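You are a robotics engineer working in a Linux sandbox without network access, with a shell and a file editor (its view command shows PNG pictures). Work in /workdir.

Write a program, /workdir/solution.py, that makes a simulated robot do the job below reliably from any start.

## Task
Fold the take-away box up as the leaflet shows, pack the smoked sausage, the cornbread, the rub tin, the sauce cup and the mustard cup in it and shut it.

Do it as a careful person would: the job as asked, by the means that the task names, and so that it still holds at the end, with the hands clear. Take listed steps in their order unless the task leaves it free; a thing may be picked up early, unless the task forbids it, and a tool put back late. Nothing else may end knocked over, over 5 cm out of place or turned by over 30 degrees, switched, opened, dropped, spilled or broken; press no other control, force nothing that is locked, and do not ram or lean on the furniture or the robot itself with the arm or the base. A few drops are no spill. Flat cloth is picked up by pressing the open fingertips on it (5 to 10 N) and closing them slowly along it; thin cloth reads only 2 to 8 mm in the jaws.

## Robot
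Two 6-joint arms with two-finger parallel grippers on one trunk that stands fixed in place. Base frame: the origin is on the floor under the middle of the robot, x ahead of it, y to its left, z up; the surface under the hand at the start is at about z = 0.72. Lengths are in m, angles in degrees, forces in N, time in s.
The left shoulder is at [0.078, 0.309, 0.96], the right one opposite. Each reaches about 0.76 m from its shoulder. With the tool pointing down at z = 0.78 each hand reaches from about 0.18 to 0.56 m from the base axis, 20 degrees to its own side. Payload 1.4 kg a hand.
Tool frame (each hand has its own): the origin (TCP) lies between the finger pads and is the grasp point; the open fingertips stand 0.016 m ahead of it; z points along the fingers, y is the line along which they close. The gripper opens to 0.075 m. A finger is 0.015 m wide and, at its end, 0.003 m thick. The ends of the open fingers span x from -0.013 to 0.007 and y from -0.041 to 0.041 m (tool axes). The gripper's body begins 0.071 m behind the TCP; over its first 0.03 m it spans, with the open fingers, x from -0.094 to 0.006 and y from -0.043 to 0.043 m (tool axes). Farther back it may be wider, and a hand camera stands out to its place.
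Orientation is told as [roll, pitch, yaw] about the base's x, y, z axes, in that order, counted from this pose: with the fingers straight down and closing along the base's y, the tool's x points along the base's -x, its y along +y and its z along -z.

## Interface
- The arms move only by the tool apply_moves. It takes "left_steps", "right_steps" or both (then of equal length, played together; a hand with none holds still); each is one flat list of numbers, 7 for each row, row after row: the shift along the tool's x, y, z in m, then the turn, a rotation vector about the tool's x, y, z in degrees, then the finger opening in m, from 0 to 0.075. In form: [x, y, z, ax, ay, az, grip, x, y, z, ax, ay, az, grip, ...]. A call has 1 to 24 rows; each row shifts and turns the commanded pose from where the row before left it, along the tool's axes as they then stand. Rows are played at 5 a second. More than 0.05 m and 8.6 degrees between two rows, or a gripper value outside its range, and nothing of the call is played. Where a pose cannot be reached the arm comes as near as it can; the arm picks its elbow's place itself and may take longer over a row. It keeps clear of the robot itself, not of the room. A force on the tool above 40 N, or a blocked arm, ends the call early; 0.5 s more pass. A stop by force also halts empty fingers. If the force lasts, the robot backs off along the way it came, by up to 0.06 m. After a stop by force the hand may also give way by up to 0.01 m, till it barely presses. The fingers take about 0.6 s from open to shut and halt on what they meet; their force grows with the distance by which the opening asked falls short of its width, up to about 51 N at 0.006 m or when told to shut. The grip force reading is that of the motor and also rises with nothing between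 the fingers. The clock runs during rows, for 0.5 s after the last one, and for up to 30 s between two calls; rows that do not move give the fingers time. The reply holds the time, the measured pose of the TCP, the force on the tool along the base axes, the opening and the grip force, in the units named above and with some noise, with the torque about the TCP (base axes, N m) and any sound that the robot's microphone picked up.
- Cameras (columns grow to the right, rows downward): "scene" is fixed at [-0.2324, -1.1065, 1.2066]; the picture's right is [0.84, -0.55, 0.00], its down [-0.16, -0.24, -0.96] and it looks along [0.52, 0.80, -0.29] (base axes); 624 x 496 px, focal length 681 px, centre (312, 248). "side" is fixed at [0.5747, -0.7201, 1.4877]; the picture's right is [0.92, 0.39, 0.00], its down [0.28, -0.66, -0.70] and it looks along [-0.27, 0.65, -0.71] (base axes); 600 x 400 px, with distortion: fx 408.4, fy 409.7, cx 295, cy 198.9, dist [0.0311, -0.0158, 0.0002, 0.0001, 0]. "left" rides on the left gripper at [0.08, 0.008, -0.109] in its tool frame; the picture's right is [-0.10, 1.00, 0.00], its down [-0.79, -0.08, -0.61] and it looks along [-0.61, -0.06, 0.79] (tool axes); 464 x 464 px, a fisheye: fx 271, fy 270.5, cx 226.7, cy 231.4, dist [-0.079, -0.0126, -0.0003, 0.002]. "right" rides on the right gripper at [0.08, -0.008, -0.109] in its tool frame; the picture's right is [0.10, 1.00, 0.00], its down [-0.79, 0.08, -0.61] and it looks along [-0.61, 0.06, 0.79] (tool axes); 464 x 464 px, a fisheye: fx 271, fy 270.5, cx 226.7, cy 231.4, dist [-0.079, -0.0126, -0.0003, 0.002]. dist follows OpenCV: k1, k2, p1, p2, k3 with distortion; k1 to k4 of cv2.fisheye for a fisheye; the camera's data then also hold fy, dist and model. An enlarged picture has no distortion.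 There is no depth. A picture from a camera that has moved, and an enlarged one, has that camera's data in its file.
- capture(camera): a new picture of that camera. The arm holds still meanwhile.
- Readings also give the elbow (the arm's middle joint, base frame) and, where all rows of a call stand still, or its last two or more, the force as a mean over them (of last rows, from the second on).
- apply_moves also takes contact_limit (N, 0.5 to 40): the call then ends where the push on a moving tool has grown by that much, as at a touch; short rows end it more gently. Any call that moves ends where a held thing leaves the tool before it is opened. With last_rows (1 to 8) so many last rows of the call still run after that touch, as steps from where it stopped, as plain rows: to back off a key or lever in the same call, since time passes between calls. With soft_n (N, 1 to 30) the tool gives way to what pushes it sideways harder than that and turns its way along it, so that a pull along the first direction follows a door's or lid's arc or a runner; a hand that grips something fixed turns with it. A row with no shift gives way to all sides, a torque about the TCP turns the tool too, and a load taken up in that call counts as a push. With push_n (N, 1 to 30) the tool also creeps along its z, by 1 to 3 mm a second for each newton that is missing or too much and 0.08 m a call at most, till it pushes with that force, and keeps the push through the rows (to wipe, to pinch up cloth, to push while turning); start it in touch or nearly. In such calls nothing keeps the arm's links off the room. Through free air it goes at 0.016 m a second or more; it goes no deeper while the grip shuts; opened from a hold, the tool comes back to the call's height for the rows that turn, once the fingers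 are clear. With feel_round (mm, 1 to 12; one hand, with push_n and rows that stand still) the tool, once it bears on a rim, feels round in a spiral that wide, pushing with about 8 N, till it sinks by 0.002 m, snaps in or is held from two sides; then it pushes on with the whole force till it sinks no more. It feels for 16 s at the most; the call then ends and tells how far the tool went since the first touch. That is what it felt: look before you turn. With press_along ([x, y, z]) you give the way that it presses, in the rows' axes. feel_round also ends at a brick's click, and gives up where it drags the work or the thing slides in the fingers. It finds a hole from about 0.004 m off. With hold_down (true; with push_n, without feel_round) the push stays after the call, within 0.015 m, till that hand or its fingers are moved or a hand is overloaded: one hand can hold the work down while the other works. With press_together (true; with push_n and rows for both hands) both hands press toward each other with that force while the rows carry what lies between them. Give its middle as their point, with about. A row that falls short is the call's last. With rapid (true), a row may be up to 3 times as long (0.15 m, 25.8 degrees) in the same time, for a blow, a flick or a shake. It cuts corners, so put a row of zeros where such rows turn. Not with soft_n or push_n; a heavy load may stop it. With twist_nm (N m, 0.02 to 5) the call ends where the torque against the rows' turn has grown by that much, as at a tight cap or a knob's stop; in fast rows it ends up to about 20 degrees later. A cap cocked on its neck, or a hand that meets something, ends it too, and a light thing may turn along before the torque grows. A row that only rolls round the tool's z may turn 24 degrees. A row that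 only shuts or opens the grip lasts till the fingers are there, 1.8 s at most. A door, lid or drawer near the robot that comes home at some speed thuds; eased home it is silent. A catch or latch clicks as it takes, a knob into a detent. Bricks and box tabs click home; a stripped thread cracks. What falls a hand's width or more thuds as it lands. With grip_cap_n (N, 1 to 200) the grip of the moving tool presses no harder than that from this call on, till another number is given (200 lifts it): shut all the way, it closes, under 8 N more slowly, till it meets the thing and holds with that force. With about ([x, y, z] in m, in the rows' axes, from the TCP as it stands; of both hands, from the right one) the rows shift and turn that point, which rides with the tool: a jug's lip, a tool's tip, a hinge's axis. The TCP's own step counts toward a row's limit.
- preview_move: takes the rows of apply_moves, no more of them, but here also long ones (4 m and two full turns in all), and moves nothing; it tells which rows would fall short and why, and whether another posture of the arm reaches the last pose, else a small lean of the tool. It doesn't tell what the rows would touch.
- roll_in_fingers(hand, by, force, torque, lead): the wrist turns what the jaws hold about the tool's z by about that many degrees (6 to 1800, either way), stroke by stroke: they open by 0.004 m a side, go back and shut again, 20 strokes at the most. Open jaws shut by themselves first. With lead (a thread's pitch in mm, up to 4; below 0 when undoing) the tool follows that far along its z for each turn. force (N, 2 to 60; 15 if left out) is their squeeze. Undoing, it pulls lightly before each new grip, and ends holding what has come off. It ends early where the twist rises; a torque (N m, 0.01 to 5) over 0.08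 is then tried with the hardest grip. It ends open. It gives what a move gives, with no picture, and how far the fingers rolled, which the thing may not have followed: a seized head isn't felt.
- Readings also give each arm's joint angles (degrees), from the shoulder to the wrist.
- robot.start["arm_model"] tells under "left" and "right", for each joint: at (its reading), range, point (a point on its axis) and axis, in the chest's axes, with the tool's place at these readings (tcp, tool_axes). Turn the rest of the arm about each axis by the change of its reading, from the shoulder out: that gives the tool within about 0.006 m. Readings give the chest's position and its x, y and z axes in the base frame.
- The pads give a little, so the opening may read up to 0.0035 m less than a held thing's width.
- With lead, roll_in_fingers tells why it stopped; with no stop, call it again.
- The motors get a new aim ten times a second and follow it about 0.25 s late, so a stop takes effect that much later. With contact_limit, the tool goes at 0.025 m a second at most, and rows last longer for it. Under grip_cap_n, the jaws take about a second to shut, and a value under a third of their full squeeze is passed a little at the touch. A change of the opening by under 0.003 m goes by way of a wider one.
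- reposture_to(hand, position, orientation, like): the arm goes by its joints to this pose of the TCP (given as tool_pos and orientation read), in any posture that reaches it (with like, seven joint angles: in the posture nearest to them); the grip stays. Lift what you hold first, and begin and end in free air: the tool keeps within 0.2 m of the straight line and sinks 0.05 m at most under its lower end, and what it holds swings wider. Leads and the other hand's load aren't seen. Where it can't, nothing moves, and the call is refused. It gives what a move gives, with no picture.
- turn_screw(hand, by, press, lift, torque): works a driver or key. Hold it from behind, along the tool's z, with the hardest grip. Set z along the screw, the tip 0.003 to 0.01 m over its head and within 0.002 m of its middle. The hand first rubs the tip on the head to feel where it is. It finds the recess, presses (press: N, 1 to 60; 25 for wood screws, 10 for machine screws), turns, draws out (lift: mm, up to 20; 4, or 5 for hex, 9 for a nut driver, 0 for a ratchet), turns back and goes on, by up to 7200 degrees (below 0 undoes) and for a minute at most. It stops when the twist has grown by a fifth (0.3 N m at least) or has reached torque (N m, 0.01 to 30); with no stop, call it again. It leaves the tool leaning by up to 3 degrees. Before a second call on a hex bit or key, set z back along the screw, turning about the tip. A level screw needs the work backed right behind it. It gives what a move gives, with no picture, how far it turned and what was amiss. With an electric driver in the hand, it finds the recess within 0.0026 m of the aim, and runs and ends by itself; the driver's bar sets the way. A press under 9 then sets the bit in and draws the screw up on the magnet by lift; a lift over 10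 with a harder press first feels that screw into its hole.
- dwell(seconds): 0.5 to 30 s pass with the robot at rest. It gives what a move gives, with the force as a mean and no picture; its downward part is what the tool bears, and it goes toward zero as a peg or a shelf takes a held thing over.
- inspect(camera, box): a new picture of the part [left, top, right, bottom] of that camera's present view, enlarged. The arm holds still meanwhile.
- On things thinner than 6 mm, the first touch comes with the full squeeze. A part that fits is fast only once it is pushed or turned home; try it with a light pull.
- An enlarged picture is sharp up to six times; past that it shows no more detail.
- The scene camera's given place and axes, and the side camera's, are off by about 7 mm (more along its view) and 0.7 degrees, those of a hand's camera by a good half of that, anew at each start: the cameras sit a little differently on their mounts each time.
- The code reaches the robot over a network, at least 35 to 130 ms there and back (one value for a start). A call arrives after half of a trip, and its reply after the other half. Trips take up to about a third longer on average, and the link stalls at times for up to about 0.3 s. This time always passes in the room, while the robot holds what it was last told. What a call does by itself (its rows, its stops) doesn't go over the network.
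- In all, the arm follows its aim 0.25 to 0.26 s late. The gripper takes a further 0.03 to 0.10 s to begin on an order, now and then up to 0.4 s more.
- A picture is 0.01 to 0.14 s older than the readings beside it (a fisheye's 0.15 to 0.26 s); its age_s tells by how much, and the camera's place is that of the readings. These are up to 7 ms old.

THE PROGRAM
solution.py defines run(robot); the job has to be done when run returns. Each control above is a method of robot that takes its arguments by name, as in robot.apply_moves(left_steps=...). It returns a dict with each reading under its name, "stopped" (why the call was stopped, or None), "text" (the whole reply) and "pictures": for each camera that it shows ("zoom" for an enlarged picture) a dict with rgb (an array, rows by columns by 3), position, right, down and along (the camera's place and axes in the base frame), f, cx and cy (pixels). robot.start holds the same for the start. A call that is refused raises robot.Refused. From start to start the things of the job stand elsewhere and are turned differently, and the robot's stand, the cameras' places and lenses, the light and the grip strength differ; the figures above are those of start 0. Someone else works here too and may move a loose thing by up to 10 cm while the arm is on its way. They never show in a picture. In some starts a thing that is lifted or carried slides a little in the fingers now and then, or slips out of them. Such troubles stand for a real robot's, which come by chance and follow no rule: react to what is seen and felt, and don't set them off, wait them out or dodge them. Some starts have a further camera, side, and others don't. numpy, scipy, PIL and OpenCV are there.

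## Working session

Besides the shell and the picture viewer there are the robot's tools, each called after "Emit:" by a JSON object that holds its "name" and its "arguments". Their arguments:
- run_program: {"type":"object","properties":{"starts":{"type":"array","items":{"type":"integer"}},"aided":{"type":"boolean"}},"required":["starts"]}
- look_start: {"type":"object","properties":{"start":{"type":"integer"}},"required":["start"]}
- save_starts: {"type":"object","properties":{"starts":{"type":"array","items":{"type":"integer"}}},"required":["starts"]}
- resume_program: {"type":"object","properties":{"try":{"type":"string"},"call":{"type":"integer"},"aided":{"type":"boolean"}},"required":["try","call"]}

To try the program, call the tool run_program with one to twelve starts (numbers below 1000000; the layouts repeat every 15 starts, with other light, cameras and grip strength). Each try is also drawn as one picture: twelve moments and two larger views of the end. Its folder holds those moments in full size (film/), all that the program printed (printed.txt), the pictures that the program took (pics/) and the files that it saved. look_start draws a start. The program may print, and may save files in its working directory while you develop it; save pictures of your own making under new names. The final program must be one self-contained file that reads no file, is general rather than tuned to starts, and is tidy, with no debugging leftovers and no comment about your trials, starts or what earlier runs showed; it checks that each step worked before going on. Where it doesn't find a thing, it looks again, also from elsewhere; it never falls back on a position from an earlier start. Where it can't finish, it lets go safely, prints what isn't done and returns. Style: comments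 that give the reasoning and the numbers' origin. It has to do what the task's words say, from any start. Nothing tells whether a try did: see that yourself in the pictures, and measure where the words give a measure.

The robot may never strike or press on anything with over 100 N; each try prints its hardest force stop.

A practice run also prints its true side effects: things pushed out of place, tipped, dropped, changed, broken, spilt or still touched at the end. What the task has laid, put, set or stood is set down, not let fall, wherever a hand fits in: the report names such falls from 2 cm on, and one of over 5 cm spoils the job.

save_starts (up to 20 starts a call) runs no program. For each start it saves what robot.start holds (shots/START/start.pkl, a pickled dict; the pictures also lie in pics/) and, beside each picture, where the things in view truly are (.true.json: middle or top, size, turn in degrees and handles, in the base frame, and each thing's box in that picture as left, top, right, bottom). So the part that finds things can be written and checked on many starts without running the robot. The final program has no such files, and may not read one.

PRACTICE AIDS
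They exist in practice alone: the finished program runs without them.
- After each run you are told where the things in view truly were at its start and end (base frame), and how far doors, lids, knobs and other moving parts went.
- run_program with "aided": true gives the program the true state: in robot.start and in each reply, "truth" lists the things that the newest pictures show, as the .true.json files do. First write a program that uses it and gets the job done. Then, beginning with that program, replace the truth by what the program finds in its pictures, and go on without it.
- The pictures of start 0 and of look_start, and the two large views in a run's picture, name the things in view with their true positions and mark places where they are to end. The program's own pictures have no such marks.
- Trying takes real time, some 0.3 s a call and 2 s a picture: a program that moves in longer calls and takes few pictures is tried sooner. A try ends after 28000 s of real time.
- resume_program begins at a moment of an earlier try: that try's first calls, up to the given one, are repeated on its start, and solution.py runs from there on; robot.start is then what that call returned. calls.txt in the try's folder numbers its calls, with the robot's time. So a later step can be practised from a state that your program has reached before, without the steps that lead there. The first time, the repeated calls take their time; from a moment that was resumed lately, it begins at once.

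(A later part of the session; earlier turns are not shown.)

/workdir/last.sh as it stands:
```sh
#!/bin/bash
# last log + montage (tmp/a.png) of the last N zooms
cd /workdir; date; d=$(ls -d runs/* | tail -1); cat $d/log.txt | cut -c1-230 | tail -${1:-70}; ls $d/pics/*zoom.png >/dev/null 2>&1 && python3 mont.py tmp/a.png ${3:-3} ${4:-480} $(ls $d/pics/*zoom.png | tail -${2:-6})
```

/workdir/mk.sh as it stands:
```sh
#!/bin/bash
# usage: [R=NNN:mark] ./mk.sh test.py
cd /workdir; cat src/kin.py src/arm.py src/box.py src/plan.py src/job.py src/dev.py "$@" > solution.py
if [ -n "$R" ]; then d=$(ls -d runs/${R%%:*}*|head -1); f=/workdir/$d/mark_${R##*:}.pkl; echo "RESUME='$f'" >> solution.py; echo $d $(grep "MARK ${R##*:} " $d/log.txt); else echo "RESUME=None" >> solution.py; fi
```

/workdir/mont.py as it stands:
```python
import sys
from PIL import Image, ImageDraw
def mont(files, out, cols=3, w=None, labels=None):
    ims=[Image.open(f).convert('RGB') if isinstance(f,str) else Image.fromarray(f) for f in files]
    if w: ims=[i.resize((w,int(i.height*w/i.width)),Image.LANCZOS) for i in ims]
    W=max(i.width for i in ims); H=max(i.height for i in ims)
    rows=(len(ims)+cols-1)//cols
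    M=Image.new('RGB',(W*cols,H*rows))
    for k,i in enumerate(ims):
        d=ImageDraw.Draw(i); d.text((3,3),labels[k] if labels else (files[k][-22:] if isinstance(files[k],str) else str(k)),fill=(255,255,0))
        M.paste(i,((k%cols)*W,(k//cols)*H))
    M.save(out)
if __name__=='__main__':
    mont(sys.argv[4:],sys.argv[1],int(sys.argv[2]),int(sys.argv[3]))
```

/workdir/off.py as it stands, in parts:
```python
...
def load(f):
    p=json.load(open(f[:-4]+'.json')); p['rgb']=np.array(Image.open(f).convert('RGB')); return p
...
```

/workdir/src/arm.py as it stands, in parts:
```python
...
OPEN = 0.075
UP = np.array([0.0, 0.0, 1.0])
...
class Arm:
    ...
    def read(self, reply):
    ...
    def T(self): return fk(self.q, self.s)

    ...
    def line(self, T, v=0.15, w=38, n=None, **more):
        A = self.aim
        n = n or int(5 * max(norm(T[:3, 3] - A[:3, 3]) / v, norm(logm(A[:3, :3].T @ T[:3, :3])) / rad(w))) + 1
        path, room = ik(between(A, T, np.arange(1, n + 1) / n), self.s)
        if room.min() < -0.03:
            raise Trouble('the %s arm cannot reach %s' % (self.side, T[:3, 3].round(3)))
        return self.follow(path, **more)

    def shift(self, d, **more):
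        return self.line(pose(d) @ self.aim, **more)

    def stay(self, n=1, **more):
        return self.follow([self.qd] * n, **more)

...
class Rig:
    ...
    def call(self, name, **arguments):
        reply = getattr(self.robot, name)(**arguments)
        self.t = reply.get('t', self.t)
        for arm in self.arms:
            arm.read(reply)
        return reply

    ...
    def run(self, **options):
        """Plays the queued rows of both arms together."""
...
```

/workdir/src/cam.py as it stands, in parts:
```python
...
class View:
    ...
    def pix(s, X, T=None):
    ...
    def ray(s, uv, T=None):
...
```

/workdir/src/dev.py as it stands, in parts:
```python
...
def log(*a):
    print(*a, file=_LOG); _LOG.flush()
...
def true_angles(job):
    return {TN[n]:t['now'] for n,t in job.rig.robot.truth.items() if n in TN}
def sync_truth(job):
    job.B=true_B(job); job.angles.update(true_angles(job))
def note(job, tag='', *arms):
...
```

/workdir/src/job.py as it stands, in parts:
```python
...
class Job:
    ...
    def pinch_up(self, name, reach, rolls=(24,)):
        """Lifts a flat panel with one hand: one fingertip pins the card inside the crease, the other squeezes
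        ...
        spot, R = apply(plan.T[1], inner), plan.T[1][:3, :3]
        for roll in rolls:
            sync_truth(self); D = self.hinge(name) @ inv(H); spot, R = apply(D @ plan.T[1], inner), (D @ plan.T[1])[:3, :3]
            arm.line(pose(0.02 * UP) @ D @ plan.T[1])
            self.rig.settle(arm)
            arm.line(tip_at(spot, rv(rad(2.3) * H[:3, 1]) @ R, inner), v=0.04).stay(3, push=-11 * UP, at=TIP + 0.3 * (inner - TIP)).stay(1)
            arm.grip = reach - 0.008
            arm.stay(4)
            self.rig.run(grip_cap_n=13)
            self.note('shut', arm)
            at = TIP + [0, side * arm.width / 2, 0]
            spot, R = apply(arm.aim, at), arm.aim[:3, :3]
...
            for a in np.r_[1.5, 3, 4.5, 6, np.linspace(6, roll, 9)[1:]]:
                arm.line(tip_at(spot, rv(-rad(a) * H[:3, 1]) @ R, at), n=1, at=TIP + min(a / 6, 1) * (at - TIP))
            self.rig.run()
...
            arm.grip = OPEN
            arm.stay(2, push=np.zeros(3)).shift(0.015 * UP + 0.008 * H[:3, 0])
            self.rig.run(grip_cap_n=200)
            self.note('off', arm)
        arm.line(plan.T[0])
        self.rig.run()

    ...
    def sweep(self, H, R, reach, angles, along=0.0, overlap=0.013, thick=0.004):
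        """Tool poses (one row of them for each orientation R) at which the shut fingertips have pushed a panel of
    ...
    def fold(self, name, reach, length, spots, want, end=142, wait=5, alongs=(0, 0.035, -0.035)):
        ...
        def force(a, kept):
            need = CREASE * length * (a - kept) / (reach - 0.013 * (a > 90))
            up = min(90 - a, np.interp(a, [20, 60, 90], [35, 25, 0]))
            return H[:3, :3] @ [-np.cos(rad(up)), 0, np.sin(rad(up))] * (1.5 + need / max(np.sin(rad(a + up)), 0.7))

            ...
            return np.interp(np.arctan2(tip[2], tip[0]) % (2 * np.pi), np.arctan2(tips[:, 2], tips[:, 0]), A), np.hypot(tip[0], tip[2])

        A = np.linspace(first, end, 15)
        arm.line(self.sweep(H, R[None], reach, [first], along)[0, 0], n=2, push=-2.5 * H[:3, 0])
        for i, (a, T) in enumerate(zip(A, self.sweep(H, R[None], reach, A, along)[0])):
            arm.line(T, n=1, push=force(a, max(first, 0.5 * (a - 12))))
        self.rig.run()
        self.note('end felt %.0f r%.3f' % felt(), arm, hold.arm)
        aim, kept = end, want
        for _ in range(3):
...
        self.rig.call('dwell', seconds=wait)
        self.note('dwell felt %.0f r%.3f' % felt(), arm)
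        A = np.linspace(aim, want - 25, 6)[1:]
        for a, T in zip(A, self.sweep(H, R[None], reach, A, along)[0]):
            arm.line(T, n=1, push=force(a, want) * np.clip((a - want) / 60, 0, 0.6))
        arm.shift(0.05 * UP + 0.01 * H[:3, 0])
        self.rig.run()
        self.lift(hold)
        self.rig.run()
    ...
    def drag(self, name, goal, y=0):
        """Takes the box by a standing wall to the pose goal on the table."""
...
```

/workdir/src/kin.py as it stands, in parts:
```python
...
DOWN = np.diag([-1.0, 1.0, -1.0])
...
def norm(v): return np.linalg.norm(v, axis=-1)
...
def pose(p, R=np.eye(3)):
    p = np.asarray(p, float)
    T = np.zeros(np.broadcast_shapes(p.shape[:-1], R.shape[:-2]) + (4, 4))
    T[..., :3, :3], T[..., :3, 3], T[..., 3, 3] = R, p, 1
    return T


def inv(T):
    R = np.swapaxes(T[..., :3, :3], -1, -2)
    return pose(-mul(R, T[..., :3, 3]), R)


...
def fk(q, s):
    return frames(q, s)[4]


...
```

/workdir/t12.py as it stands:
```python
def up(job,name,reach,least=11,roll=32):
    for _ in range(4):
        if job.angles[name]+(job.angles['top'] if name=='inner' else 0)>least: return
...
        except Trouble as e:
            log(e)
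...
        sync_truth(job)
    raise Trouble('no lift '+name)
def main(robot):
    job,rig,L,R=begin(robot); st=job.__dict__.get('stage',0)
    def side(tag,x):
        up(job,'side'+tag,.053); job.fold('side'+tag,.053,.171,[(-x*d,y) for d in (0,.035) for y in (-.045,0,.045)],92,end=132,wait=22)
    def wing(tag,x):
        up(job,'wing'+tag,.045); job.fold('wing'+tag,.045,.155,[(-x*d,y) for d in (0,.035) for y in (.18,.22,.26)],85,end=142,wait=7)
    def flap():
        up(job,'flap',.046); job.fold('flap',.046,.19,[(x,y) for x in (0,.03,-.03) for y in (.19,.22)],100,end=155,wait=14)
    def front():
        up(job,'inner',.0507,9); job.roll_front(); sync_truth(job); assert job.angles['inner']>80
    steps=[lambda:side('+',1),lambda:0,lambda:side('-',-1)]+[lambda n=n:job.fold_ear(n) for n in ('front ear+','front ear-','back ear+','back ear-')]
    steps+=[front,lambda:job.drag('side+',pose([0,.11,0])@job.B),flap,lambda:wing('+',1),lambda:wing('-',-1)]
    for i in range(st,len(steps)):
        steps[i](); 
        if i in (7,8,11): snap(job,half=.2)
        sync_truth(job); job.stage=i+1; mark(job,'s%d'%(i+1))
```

Emit:
{"name": "run_program", "arguments": {"starts": [5], "aided": true}}

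```text
start 5: the program ran to its end; ended at 104 s after 43 calls; force stops 0; side effects: sampler left side is still touched; picture: runs/035_start5/film.png
truly, at the start (base frame, m): take-away box middle [0.45, -0.016, 0.721], turned -175.0 degrees; smoked sausage middle [0.361, 0.318, 0.739], turned 168.0 degrees; take-away box inside top [0.45, -0.018, 0.723], turned -175.0 degrees; cornbread middle [0.479, 0.293, 0.741], turned 78.0 degrees; rub tin middle [0.501, -0.447, 0.739], turned -97.0 degrees; sauce cup middle [0.332, -0.426, 0.742], turned -97.0 degrees; mustard cup middle [0.416, -0.437, 0.742], turned -97.0 degrees; take-away box right lid wing middle [0.352, -0.255, 0.721], turned to 0.0 degrees (shut 90.0, open 0.0); take-away box lid flap middle [0.478, -0.347, 0.721], turned to 0.0 degrees (shut 90.0, open 0.0); take-away box lid middle [0.469, -0.242, 0.721], turned to 0.0 degrees (shut 90.0, open 0.0); sauce board middle [0.416, -0.437, 0.724], turned -97.0 degrees; take-away box right front ear middle [0.313, 0.087, 0.721], turned to -0.0 degrees (shut 90.0, open 0.0); take-away box right back ear middle [0.332, -0.142, 0.721], turned to 0.0 degrees (shut 90.0, open 0.0); take-away box right side middle [0.322, -0.027, 0.721], turned to 0.0 degrees (shut 90.0, open 0.0); take-away box back wall middle [0.46, -0.132, 0.721], turned to -0.0 degrees (shut 90.0, open 0.0); take-away box left lid wing middle [0.587, -0.235, 0.721], turned to 0.0 degrees (shut 90.0, open 0.0)
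truly, at the end (base frame, m): take-away box middle [0.394, -0.009, 0.721], turned -177.0 degrees; smoked sausage middle [0.361, 0.318, 0.739], turned 168.0 degrees; take-away box inside top [0.395, -0.011, 0.723], turned -177.0 degrees; cornbread middle [0.479, 0.293, 0.741], turned 78.0 degrees; rub tin middle [0.501, -0.447, 0.739], turned -97.0 degrees; sauce cup middle [0.332, -0.426, 0.742], turned -97.0 degrees; mustard cup middle [0.416, -0.437, 0.742], turned -97.0 degrees; take-away box left side middle [0.522, -0.002, 0.721], turned to 0.0 degrees (shut 90.0, open 0.0); take-away box left front ear middle [0.516, 0.113, 0.722], turned to 0.1 degrees (shut 90.0, open 0.0); take-away box left back ear middle [0.529, -0.117, 0.722], turned to 0.3 degrees (shut 90.0, open 0.0); take-away box front wall middle [0.388, 0.106, 0.722], turned to 0.0 degrees (shut 90.0, open 0.0); take-away box back wall middle [0.401, -0.125, 0.722], turned to 0.0 degrees (shut 90.0, open 0.0); take-away box wall top middle [0.386, 0.136, 0.722], turned to -0.0 degrees (shut 90.0, open 0.0); take-away box inner wall middle [0.385, 0.166, 0.722], turned to -0.0 degrees (shut 90.0, open 0.0); take-away box right side middle [0.295, -0.015, 0.748], turned to 94.2 degrees (shut 90.0, open 0.0); take-away box lid flap middle [0.413, -0.341, 0.722], turned to 0.0 degrees (shut 90.0, open 0.0)
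truly, parts that move: take-away box right lid wing turns from 90 (shut) to 0 (open) degrees: 0 at the start, 0 to 0.1 on the way, 0.1 at the end; take-away box lid flap turns from 90 (shut) to 0 (open) degrees: 0 at the start, 0 to 0 on the way, 0 at the end; take-away box lid turns from 90 (shut) to 0 (open) degrees: 0 at the start, -0.2 to 0 on the way, -0.1 at the end; take-away box right front ear turns from 90 (shut) to 0 (open) degrees: -0 at the start, -70.5 to -0 on the way, -39.6 at the end; take-away box right back ear turns from 90 (shut) to 0 (open) degrees: 0 at the start, -70.4 to 0.1 on the way, -39.6 at the end; take-away box right side turns from 90 (shut) to 0 (open) degrees: 0 at the start, 0 to 158.4 on the way, 94.2 at the end; take-away box back wall turns from 90 (shut) to 0 (open) degrees: -0 at the start, -0.2 to 0.2 on the way, 0 at the end; take-away box left lid wing turns from 90 (shut) to 0 (open) degrees: 0 at the start, 0 to 0 on the way, 0 at the end
```

```bash
cd /workdir; ./last.sh 200 5 | grep -v -e '^[0-9]* \(a8\|a14\|ready\|dwell |\)'
```

```text
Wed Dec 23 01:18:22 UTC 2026
pinch right 14.854735793970594 34
7 shut | r 165,33,-1/100,33,1 e 6,2,-0 F 0,6,19 w65 g10 |  | dB 1,-1 0
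8 rolled | r 135,32,31/100,33,0 e 0,1,-7 F 1,1,15 w47 g0 | side+=7 | dB 2,-1 0
9 off | r 162,25,68/107,25,17 e 9,-6,5 F -3,-0,-2 w75 g0 |  | dB 2,-1 0
pinch right 15.009117892150654 34
15 shut | r 164,33,-1/100,33,1 e 6,2,0 F 2,4,19 w64 g9 |  | dB 1,-1 0
16 rolled | r 146,34,33/110,35,0 e 6,4,-5 F 1,1,14 w49 g0 | side+=21 | dB -2,-1 0
17 off | r 166,29,69/111,29,18 e 7,-1,7 F -2,-0,-1 w75 g0 | side+=19 | dB -4,-1 0
fold side+ left [0.59 0.27 0.04] [[-0.93, 0.04, 0.35], [-0.33, 0.23, -0.91]]
24 end felt 136 r0.038 | l 77,1,31 e 7,-0,4 F 9,-2,13 w0 g39 r 8,52,-4/-67,52,-5 e 5,6,-7 F 0,1,20 w75 g0 | side+=144 frontE+=-19 backE+=-19 | dB -0,-1 0
25 dwell felt 150 r0.037 | l 72,2,23 e 1,0,-5 F 6,-0,9 w0 g39 | side+=158 frontE+=-70 backE+=-70 | dB -1,-1 -1
27 folded (kept 92) | | side+=95 backE+=-40 frontE+=-40 | dB -1,-1 -1
MARK s1 27
drag left 0.006713919196515317
35 slid | l 111,2,34 e -1,1,3 F 3,-2,1 w2 g51 |  | dB 67,-7 0 z2 t1
MARK s2 37
pinch left 0.6691112799459148 7
42 shut | l -99,-0,2/-145,-1,0 e -3,-0,1 F -0,-0,13 w46 g6 |  | dB -8,-1 -1
STOP stopped in row 15 (left hand): the arm was blocked (hand on something outside); the commanded pose is now the measured one [('left', array([ 0. ,  7.3,  4. , 11.3, -2.4,  1.5]), np.float64(0.1446781039695187))]
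de
    up(job,'side'+tag,.053); job.fold('side'+tag,.053,.171,[(-x*d,y) for d in (0,.035) for y in (-.045,0,.045)],92,end=146,wait=20)
    ~~^^^^^^^^^^^^^^^^^^^^^
  File "solution.py", line 816, in up
    job.pinch_up(name,reach,(roll,)); sync_truth(job)
    ~~~~~~~~~~~~^^^^^^^^^^^^^^^^^^^^
  File "solution.py", line 518, in pinch_up
    self.rig.run()
    ~~~~~~~~~~~~^^
  File "solution.py", line 234, in run
    raise Trouble('a move fell short: %s' % (reply['stopped'] or [l for l in reply['text'].split('\n') if 'reach' in l][0]))
<run_path>.Trouble: a move fell short: stopped in row 15 (left hand): the arm was blocked (hand on something outside); the commanded pose is now the measured one
```

```bash
cd /workdir
python3 - <<'E'
s=open('/workdir/src/job.py').read()
s=s.replace("""        aim, kept = end, want
""","""        aim, kept = end, want
        for _ in range(3):
            miss = end + 3 - true_angles(self)[name]
            if miss < 4: break
            aim += min(miss, 12)
            arm.line(self.sweep(H, R[None], reach, [aim], along)[0, 0], n=2, push=force(aim, 0.5 * (aim - 12)))
            self.rig.run(); self.note('more', arm)
""")
s=s.replace("""            self.note('rolled', arm)
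            arm.grip = OPEN""","""            self.note('rolled %.3f' % norm(fk(arm.qc, arm.s)[:3, 3] - fk(arm.qr, arm.s)[:3, 3]), arm)
            if arm.squeeze > 3: self.rig.call('dwell', seconds=2)
            arm.grip = OPEN""").replace("arm.stay(3, push=-16 * UP)","arm.stay(3, push=-14 * UP)").replace("grip_cap_n=15","grip_cap_n=13")
open('/workdir/src/job.py','w').write(s)
s=open('/workdir/t12.py').read()
s=s.replace("roll=42","roll=32").replace("range(3)","range(4)").replace("92,end=146,wait=20","92,end=132,wait=22").replace("lambda:job.drag('side+',pose([-.08,0,0])@job.B)","lambda:0").replace("(1,7,8,11)","(7,8,11)")
s=s.replace("        job.pinch_up(name,reach,(roll,)); sync_truth(job)","""        try: job.pinch_up(name,reach,(roll,))
        except Trouble as e:
            log(e)
            for a in job.rig.arms:
                if a.T[2,3]<.79: a.stay(2,grip=OPEN).shift(.07*UP)
            job.rig.run(grip_cap_n=200)
        sync_truth(job)""")
open('/workdir/t12.py','w').write(s)
E
R=029:d ./mk.sh t12.py
```

```text
runs/029_start5 MARK d 55
```

Emit:
{"name": "resume_program", "arguments": {"try": "029_start5", "call": 55, "aided": true}}

```text
start 5: the program ran to its end; ended at 370 s after 95 calls; force stops 0; side effects: none; picture: runs/036_start5/film.png
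truly, at the start (base frame, m): take-away box middle [0.45, -0.016, 0.721], turned -175.0 degrees; smoked sausage middle [0.361, 0.318, 0.739], turned 168.0 degrees; take-away box inside top [0.45, -0.018, 0.723], turned -175.0 degrees; cornbread middle [0.479, 0.293, 0.741], turned 78.0 degrees; rub tin middle [0.501, -0.447, 0.739], turned -97.0 degrees; sauce cup middle [0.332, -0.426, 0.742], turned -97.0 degrees; mustard cup middle [0.416, -0.437, 0.742], turned -97.0 degrees; take-away box right lid wing middle [0.352, -0.255, 0.721], turned to 0.0 degrees (shut 90.0, open 0.0); take-away box lid flap middle [0.478, -0.347, 0.721], turned to 0.0 degrees (shut 90.0, open 0.0); take-away box lid middle [0.469, -0.242, 0.721], turned to 0.0 degrees (shut 90.0, open 0.0); sauce board middle [0.416, -0.437, 0.724], turned -97.0 degrees; take-away box right front ear middle [0.313, 0.087, 0.721], turned to -0.0 degrees (shut 90.0, open 0.0); take-away box right back ear middle [0.332, -0.142, 0.721], turned to 0.0 degrees (shut 90.0, open 0.0); take-away box right side middle [0.322, -0.027, 0.721], turned to 0.0 degrees (shut 90.0, open 0.0); take-away box back wall middle [0.46, -0.132, 0.721], turned to -0.0 degrees (shut 90.0, open 0.0); take-away box left lid wing middle [0.587, -0.235, 0.721], turned to 0.0 degrees (shut 90.0, open 0.0)
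truly, at the end (base frame, m): take-away box middle [0.397, -0.017, 0.722], turned -178.0 degrees; smoked sausage middle [0.361, 0.318, 0.739], turned 168.0 degrees; take-away box inside top [0.397, -0.019, 0.723], turned -178.0 degrees; cornbread middle [0.479, 0.293, 0.741], turned 78.0 degrees; rub tin middle [0.501, -0.448, 0.739], turned -96.0 degrees; sauce cup middle [0.332, -0.431, 0.742], turned -96.0 degrees; mustard cup middle [0.416, -0.439, 0.742], turned -96.0 degrees; take-away box left back ear middle [0.476, -0.105, 0.752], turned to 81.2 degrees (shut 90.0, open 0.0); take-away box inner wall middle [0.392, 0.157, 0.728], turned to 3.3 degrees (shut 90.0, open 0.0); take-away box wall top middle [0.393, 0.129, 0.722], turned to 8.2 degrees (shut 90.0, open 0.0); take-away box front wall middle [0.394, 0.099, 0.722], turned to -0.3 degrees (shut 90.0, open 0.0); take-away box right front ear middle [0.282, 0.095, 0.746], turned to -1.1 degrees (shut 90.0, open 0.0); take-away box left side middle [0.502, -0.014, 0.748], turned to 81.9 degrees (shut 90.0, open 0.0); take-away box left front ear middle [0.471, 0.075, 0.752], turned to 81.8 degrees (shut 90.0, open 0.0); take-away box back wall middle [0.401, -0.133, 0.722], turned to 0.0 degrees (shut 90.0, open 0.0); take-away box right back ear middle [0.316, -0.11, 0.756], turned to 80.9 degrees (shut 90.0, open 0.0)
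truly, parts that move: take-away box right lid wing turns from 90 (shut) to 0 (open) degrees: 0 at the start, 0 to 0.2 on the way, 0.2 at the end; take-away box lid flap turns from 90 (shut) to 0 (open) degrees: 0 at the start, 0 to 0 on the way, 0 at the end; take-away box lid turns from 90 (shut) to 0 (open) degrees: 0 at the start, -0.1 to 0 on the way, 0 at the end; take-away box right front ear turns from 90 (shut) to 0 (open) degrees: -0 at the start, -2.8 to -0 on the way, -1.1 at the end; take-away box right back ear turns from 90 (shut) to 0 (open) degrees: 0 at the start, -0.5 to 142.4 on the way, 80.9 at the end; take-away box right side turns from 90 (shut) to 0 (open) degrees: 0 at the start, 0 to 81 on the way, 69.6 at the end; take-away box back wall turns from 90 (shut) to 0 (open) degrees: -0 at the start, -0.8 to 0.4 on the way, 0 at the end; take-away box left lid wing turns from 90 (shut) to 0 (open) degrees: 0 at the start, 0 to 0.1 on the way, 0.1 at the end
```

```bash
cd /workdir; ./last.sh 200 5 | grep -v -e '^[0-9]* \(a8\|a14\|ready\|dwell |\)'
```

```text
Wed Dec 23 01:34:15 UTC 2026
fold side+ right [2.2  1.74 0.03] [[1.0, -0.07, 0.0], [-0.04, -0.59, -0.81]]
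61 end felt 149 r0.057 | r 58,35,39 e -22,-0,3 F 2,1,2 w0 g39 l -3,-17,1/-56,-70,1 e 6,1,-2 F -0,-1,23 w75 g0 |  | dB 0,0 0
62 more | r 55,40,27 e -18,5,-3 F 2,0,1 w0 g40 |  | dB 0,0 0
63 more | r 59,43,13 e -8,8,-10 F 3,0,1 w0 g39 |  | dB 0,0 0
64 more | r 62,46,5 e -2,11,-11 F 2,2,8 w0 g39 |  | dB 0,0 0
65 dwell felt 180 r0.040 | r 61,47,5 e -2,12,-11 F 2,1,8 w0 g40 |  | dB 0,0 0
67 folded (kept 92) | | side+=65 | dB 0,0 0
MARK s1 67
MARK s2 67
fold side- left [0.89 0.65 0.03] [[0.06, 0.81, -0.59], [-0.04, -0.59, -0.81]]
73 end felt 150 r0.044 | l -68,-1,30 e 13,-1,-7 F -7,1,4 w0 g40 r 1,47,-0/76,48,0 e 4,3,-3 F 1,-2,22 w74 g0 | side-=136 frontE-=-3 backE-=-3 | dB 0,0 0
74 dwell felt 151 r0.045 | l -67,-1,29 e 14,-1,-7 F -6,0,4 w0 g39 | frontE-=-5 backE-=-5 | dB 0,0 0
76 folded (kept 92) | | side-=82 frontE-=-1 backE-=-1 | dB 0,0 0
MARK s3 76
ear front ear+ left [1.03 0.66 0.  ] 9 [95. 12.]
86 folded | |  | dB -12,11 -2
MARK s4 86
ear front ear- left [0.28 0.09 0.  ] 1 [-38.  86.]
96 folded | | frontE-=82 side-=82 | dB -3,-1 -1
MARK s5 96
ear back ear+ right [0.43 0.2  0.  ] 6 [85. -1.]
106 folded | | backE+=82 | dB -2,1 0
MARK s6 106
ear back ear- right [0.27 0.09 0.  ] 2 [-46.  78.]
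116 folded | | backE-=82 side-=82 | dB -2,1 1
MARK s7 116
pinch left 0.7900000000000001 35
121 shut | l 34,-137,3/34,-202,1 e 5,-2,2 F 3,-0,23 w65 g7 |  | dB 1,-4 0
122 rolled 0.040 | l 34,-142,5/33,-182,30 e 5,1,-0 F 1,1,16 w47 g0 | top=5 inner=-1 | dB 1,-4 0
123 off | l 31,-151,15/32,-213,57 e 2,-10,3 F -1,1,-0 w75 g0 |  | dB 1,-4 0
pinch left 0.7903711584292088 35
129 shut | l 35,-135,3/35,-201,3 e 5,3,1 F 1,-2,21 w66 g12 |  | dB -0,-1 0
130 rolled 0.040 | l 34,-145,5/33,-188,35 e 4,1,1 F 2,1,17 w52 g0 |  | dB 0,1 0
131 off | l 29,-156,16/30,-215,61 e -0,-12,3 F -1,1,-0 w75 g0 |  | dB -0,-1 0
pinch left 0.7926593272454592 35
137 shut | l 37,-136,2/36,-201,3 e 7,4,0 F 3,-3,24 w64 g12 | top=6 | dB 0,0 0
138 rolled 0.040 | l 36,-145,5/35,-188,36 e 5,1,1 F 3,1,17 w53 g13 | inner=15 top=26 | dB 0,1 0
140 off | l 31,-159,16/32,-218,62 e 1,-14,4 F -1,2,-0 w75 g0 | inner=0 top=7 | dB 0,0 0
pinch left 0.8226007273266404 35
146 shut | l 35,-138,3/34,-202,6 e 5,2,1 F 2,-1,22 w64 g11 |  | dB 0,0 0
147 rolled 0.041 | l 34,-143,5/33,-185,38 e 4,2,2 F 1,-1,17 w53 g9 | inner=18 top=26 | dB 0,0 0
149 off | l 32,-156,16/32,-213,64 e 2,-12,4 F -1,1,0 w75 g0 | inner=3 top=8 | dB -0,-1 0
Traceback (most recent call last):
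  File "solution.py", line 818, in run
    try: main(robot)
         ~~~~^^^^^^^
  File "solution.py", line 844, in main
    steps[i]();
    ~~~~~~~~^^
  File "solution.py", line 840, in front
    up(job,'inner',.0507,9); job.roll_front(); sync_truth(job); assert job.angles['inner']>80
    ~~^^^^^^^^^^^^^^^^^^^^^
  File "solution.py", line 830, in up
    raise Trouble('no lift '+name)
<run_path>.Trouble: no lift inner
```

```bash
cd /workdir
cat off.py; cat tmp/fit0.py | head -70; python3 - <<'E'
import cv2,numpy as np
ims=[]
for s,h in ((0,'left'),(0,'right'),(3,'left'),(7,'right')):
    ims.append(cv2.imread(f'/workdir/shots/{s}/pics/000_{h}.png'))
a=np.hstack(ims[:2]); b=np.hstack([cv2.resize(i[200:360,110:350],(464,310),interpolation=cv2.INTER_CUBIC) for i in ims[:2]])
c=np.hstack([cv2.resize(i[200:360,110:350],(464,310),interpolation=cv2.INTER_CUBIC) for i in ims[2:]])
cv2.imwrite('/workdir/tmp/a.png',np.vstack([a,b,c]))
E
```

```text
import json, glob, pickle, sys
from PIL import Image
exec(open('/workdir/src/kin.py').read()); exec(open('/workdir/src/cam.py').read())
np.set_printoptions(precision=4, suppress=True, linewidth=200)
def load(f):
    p=json.load(open(f[:-4]+'.json')); p['rgb']=np.array(Image.open(f).convert('RGB')); return p
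from mont import mont
import sys; sys.path.insert(0,'/workdir')
from off import *
from scipy.ndimage import gaussian_filter1d as g1
from scipy.optimize import least_squares
SEG=[]
for s in (1,-1):
    SEG+=[((s*.1015,-.08),(s*.1015,.08)),((s*.108,.0857),(s*.15,.0857)),((s*.108,-.0857),(s*.15,-.0857)),((s*.097,.155),(s*.097,.295))]
SEG+=[((-.095,.089),(.095,.089)),((-.09,.142),(.09,.142)),((-.088,.31),(.088,.31)),((-.028,-.089),(.028,-.089)),((-.097,-.089),(-.077,-.089)),((.077,-.089),(.097,-.089)),((-.092,-.1455),(.092,-.1455))]
C=[];Tn=[]
for a,b in SEG:
    a=np.array(a);b=np.array(b);l=np.linalg.norm(b-a);n=max(1,round(l/0.02))
    for i in range(n): C.append(np.r_[a+(b-a)*(i+.5)/n,0.003]);Tn.append(np.r_[(b-a)/n,0])
C=np.array(C);Tn=np.array(Tn);N=np.cross([0,0,1],Tn);N/=np.linalg.norm(N,axis=1)[:,None]
def fit(v,B):
    T0=inv(B)@v.T; g=np.log(v.rgb.astype(np.float32).mean(-1)+5); bad=cv2.dilate((v.rgb.max(-1)<85).astype(np.uint8),np.ones((3,3))); bad=cv2.morphologyEx(bad,cv2.MORPH_OPEN,np.ones((9,9))).astype(np.float32)
    def TT(x): return pose(T0[:3,3]+x[:3],rv(x[3:])@T0[:3,:3])
    best=None; rng=np.random.default_rng(0)
    for trial in range(12):
        x=np.r_[0,0,0,rng.normal(0,0.04,3)*(trial>0)]
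        for W in (0.022,0.014,0.008,0.005,0.003):
            o=np.arange(-W-0.008,W+0.008,0.0005); t=np.linspace(-.5,.5,7)
            X=C[:,None,None]+N[:,None,None]*o[None,:,None,None]+Tn[:,None,None]*t[None,None,:,None]
            T=TT(x); uv=v.pix(X,T); Xr=X.reshape(len(C),-1,3)
            pr=v.sample(Xr,g,T).reshape(X.shape[:3]).mean(-1); b=v.sample(Xr,bad,T).reshape(X.shape[:3]).max(-1)+((uv<3)|(uv>460)).any((-1,-2))
            r=g1(pr,3.6,order=2,axis=1)*13; r[g1(b*1.,6,axis=1)>0.02]=0; r[:,np.abs(o)>W]=0; r=np.where(r>0.08,0,r)
            k=(r*np.exp(-.5*(o/W)**2)).argmax(1); s=r[np.arange(len(C)),k]; ok=s>0.008
            if ok.sum()<8: break
            obs=v.pix(C+N*o[k][:,None],T)[ok]
            def res(x):
                return np.r_[((v.hit(obs,0.003,TT(x))-C[ok])*N[ok]).sum(1)/(W/5), x[:3]/0.02, x[3:]/0.1]
            x=least_squares(res,x,loss='cauchy').x
        else:
            e=res(x)[:-6]*W/5; sc=np.exp(-.5*(e/0.001)**2).sum()
            if best is None or sc>best[0]: best=(sc,x,ok.sum(),np.median(np.abs(e)))
    return best,B@TT(best[1])
if __name__=='__main__':
    d='runs/006_start1/pics/'
    B=pose([0.479,-0.0102,0.72],rv([0,0,np.radians(180.3)]))
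    ys=np.arange(-0.22,0.37,0.00025); xs=np.arange(-0.17,0.17,0.00025)
    G=np.stack([*np.meshgrid(xs,ys,indexing='ij'),np.full((len(xs),len(ys)),0.003)],-1)@B[:3,:3].T+B[:3,3]
    acc=0;ws=0
    for f in sorted(glob.glob(d+'*right.png'))+sorted(glob.glob(d+'*left.png')):
        v=View(load(f)); 
        try: (sc,x,n,e),T=fit(v,B)
        except Exception as ex: print(f,ex); continue
        sg=1 if 'left' in f else -1
        tcp_c=np.array([0,-0.008*0,0]); Rm=np.array([[-0.1*sg,1,0],[-0.79,-0.08*sg,-0.61],[-0.61,-0.06*sg,0.79]]).T
        M=pose([0.08,0.008*sg,-0.109],Rot.from_matrix(Rm).as_matrix()); A=v.T@inv(M); Bt=T@inv(M)
        print(f[-13:],'%.0f/%d %.2fmm'%(sc,n,e*1e3),'tcp',A[:3,3],'d(mm)',np.round((Bt[:3,3]-A[:3,3])*1e3,1),'rot',np.round(np.degrees(logm(Bt[:3,:3]@A[:3,:3].T)),1),'tool',np.round(np.degrees(logm(A[:3,:3].T@Bt[:3,:3])),1))
        if sc>20:
            im=v.sample(G,None,T).astype(float); dist=np.linalg.norm(G-T[:3,3],axis=-1); good=cv2.erode(1-cv2.morphologyEx((v.rgb.max(-1)<90).astype(np.uint8),cv2.MORPH_OPEN,np.ones((7,7))),np.ones((11,11))).astype(np.float32)
            w=v.sample(G,good,T)*((T[2,3]-0.72)/dist)**4/dist**4; acc=acc+im*w[...,None]; ws=ws+w
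    im=acc/(ws[...,None]+1e-9); im=np.clip((im-[125,95,55])*3,0,255).astype(np.uint8); Image.fromarray(im).save('tmp/mosaic.png')
    for y in np.arange(-0.21,0.37,0.01):
        for x in np.arange(-0.16,0.165,0.01): cv2.circle(im,(round((y+0.22)/0.00025),round((x+0.17)/0.00025)),3 if (round(x*100)%5==0 and round(y*100)%5==0) else 1,(0,0,255),-1)
    Image.fromarray(im).resize((1888,1088)).save('tmp/a.png')
```

View /workdir/tmp/a.png

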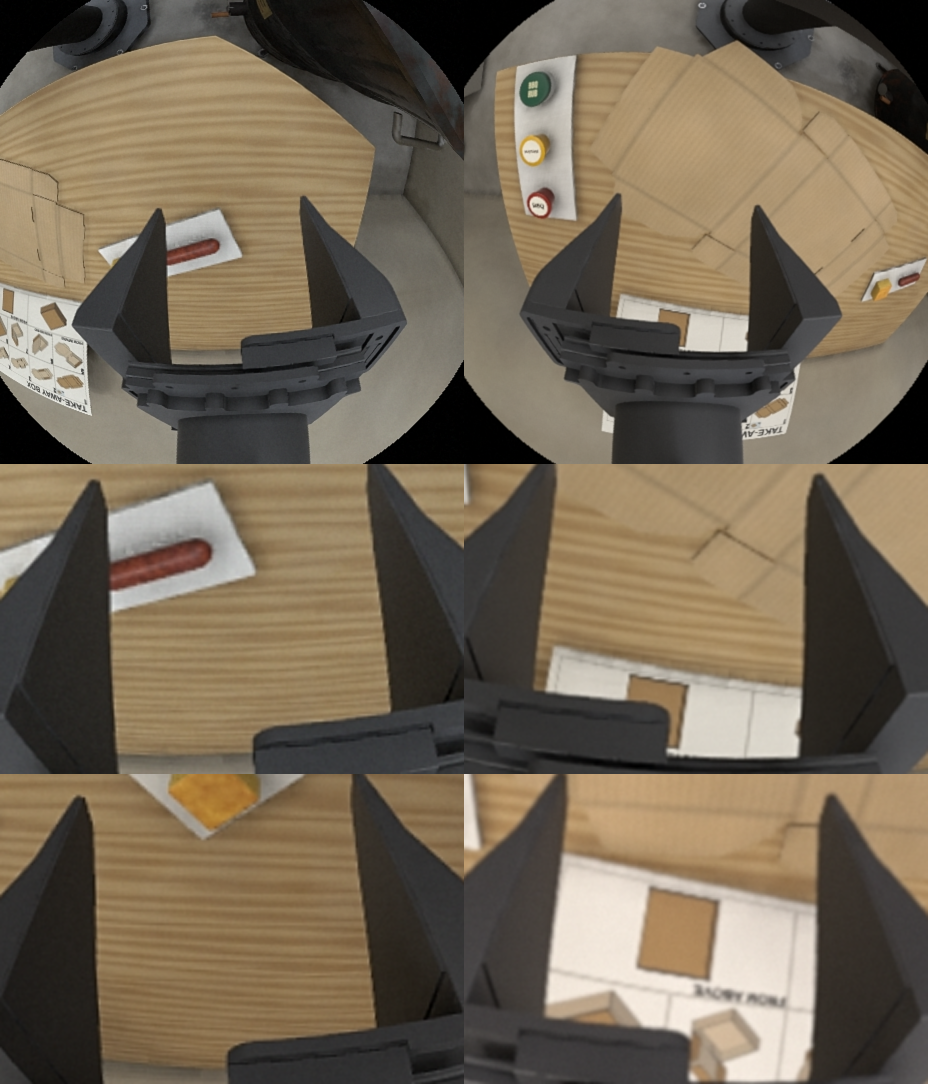

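```bash
cd /workdir; cat > tmp/fing.py <<'E'
import sys; sys.path.insert(0,'/workdir')
from off import *
import matplotlib
E
python3 -c "import matplotlib" 2>&1 | tail -1
cat > tmp/fing.py <<'E'
import sys; sys.path.insert(0,'/workdir')
from off import *
from scipy.optimize import least_squares
from scipy.ndimage import map_coordinates, gaussian_filter
D=[]
for s in range(15):
    st=pickle.load(open(f'shots/{s}/start.pkl','rb'))
    for h in ('left','right'):
        v=View(st['pictures'][h]); T=pose(st[h+'_tool_pos'],Rot.from_euler('xyz',st[h+'_orientation'],degrees=True).as_matrix()@DOWN)
        M=inv(T)@v.T; D.append((s,h,v,M,st[h+'_gripper_width']))
        if s<3: print(s,h,M[:3,3],M[:3,2],v.f,v.c,v.k)
img=np.full((900,1500,3),255,np.uint8)
P={'in':[], 'out':[]}
for s,h,v,M,w in D:
    m=(v.rgb[...,0].astype(int)<95).astype(np.uint8); m=cv2.morphologyEx(m,cv2.MORPH_OPEN,np.ones((2,2)))
    n,lab=cv2.connectedComponents(m); uv=v.pix([0,0,-.075],M); c=lab[int(uv[1]),int(uv[0])]
    C=max(cv2.findContours((lab==c).astype(np.uint8),cv2.RETR_EXTERNAL,cv2.CHAIN_APPROX_NONE)[0],key=len)[:,0].astype(float)
    d=v.ray(C,M); o=M[:3,3]
    for sg in (1,-1):
        X=o+d*((sg*w/2-o[1])/d[:,1:2]); ok=(X[:,2]>-.07)&(X[:,2]<.04)&(np.abs(X[:,0]+.03)<.07)&(d[:,1]*sg>0)
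        for x in X[ok]: cv2.circle(img,(int(560+x[0]*6000),int(500+x[2]*6000)),1,(255,0,0) if (sg>0)==(h=='left') else (0,0,255),-1)
        X=o+d*((.007-o[0])/d[:,0:1]); ok=(X[:,2]>-.07)&(X[:,2]<.04)&(X[:,1]*sg>w/2-.01)&(X[:,1]*sg<.08)&(d[:,0]<0)
        for x in X[ok]: cv2.circle(img,(int(1000+(x[1]*sg-w/2)*6000),int(500+x[2]*6000)),1,(255,0,0) if (sg>0)==(h=='left') else (0,0,255),-1)
for k in range(-8,5):
    cv2.line(img,(0,500+k*60),(1500,500+k*60),(0,160,0) if k==0 else (200,200,200),1); cv2.line(img,(560+k*60,0),(560+k*60,900),(0,160,0) if k==0 else (200,200,200),1)
for k in range(-1,6): cv2.line(img,(1000+k*60,0),(1000+k*60,900),(0,160,0) if k==0 else (200,200,200),1)
cv2.imwrite('tmp/a.png',img[50:750])
E
python3 tmp/fing.py
```

```text
ModuleNotFoundError: No module named 'matplotlib'
0 left [ 0.0804  0.0081 -0.1097] [-0.6086 -0.0594  0.7912] [271.  270.5] [226.7 231.4] [-0.079  -0.0126 -0.0003  0.002 ]
0 right [ 0.0799 -0.0085 -0.1096] [-0.6091  0.0604  0.7908] [271.  270.5] [226.7 231.4] [-0.079  -0.0126 -0.0003  0.002 ]
1 left [ 0.0796  0.0077 -0.1098] [-0.6085 -0.06    0.7913] [271.  270.5] [226.7 231.4] [-0.079  -0.0126 -0.0003  0.002 ]
1 right [ 0.0814 -0.0073 -0.1095] [-0.6088  0.0577  0.7912] [271.  270.5] [226.7 231.4] [-0.079  -0.0126 -0.0003  0.002 ]
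2 left [ 0.0806  0.0076 -0.1099] [-0.6092 -0.0604  0.7907] [271.  270.5] [226.7 231.4] [-0.079  -0.0126 -0.0003  0.002 ]
2 right [ 0.0788 -0.0074 -0.1098] [-0.6092  0.059   0.7908] [271.  270.5] [226.7 231.4] [-0.079  -0.0126 -0.0003  0.002 ]
```

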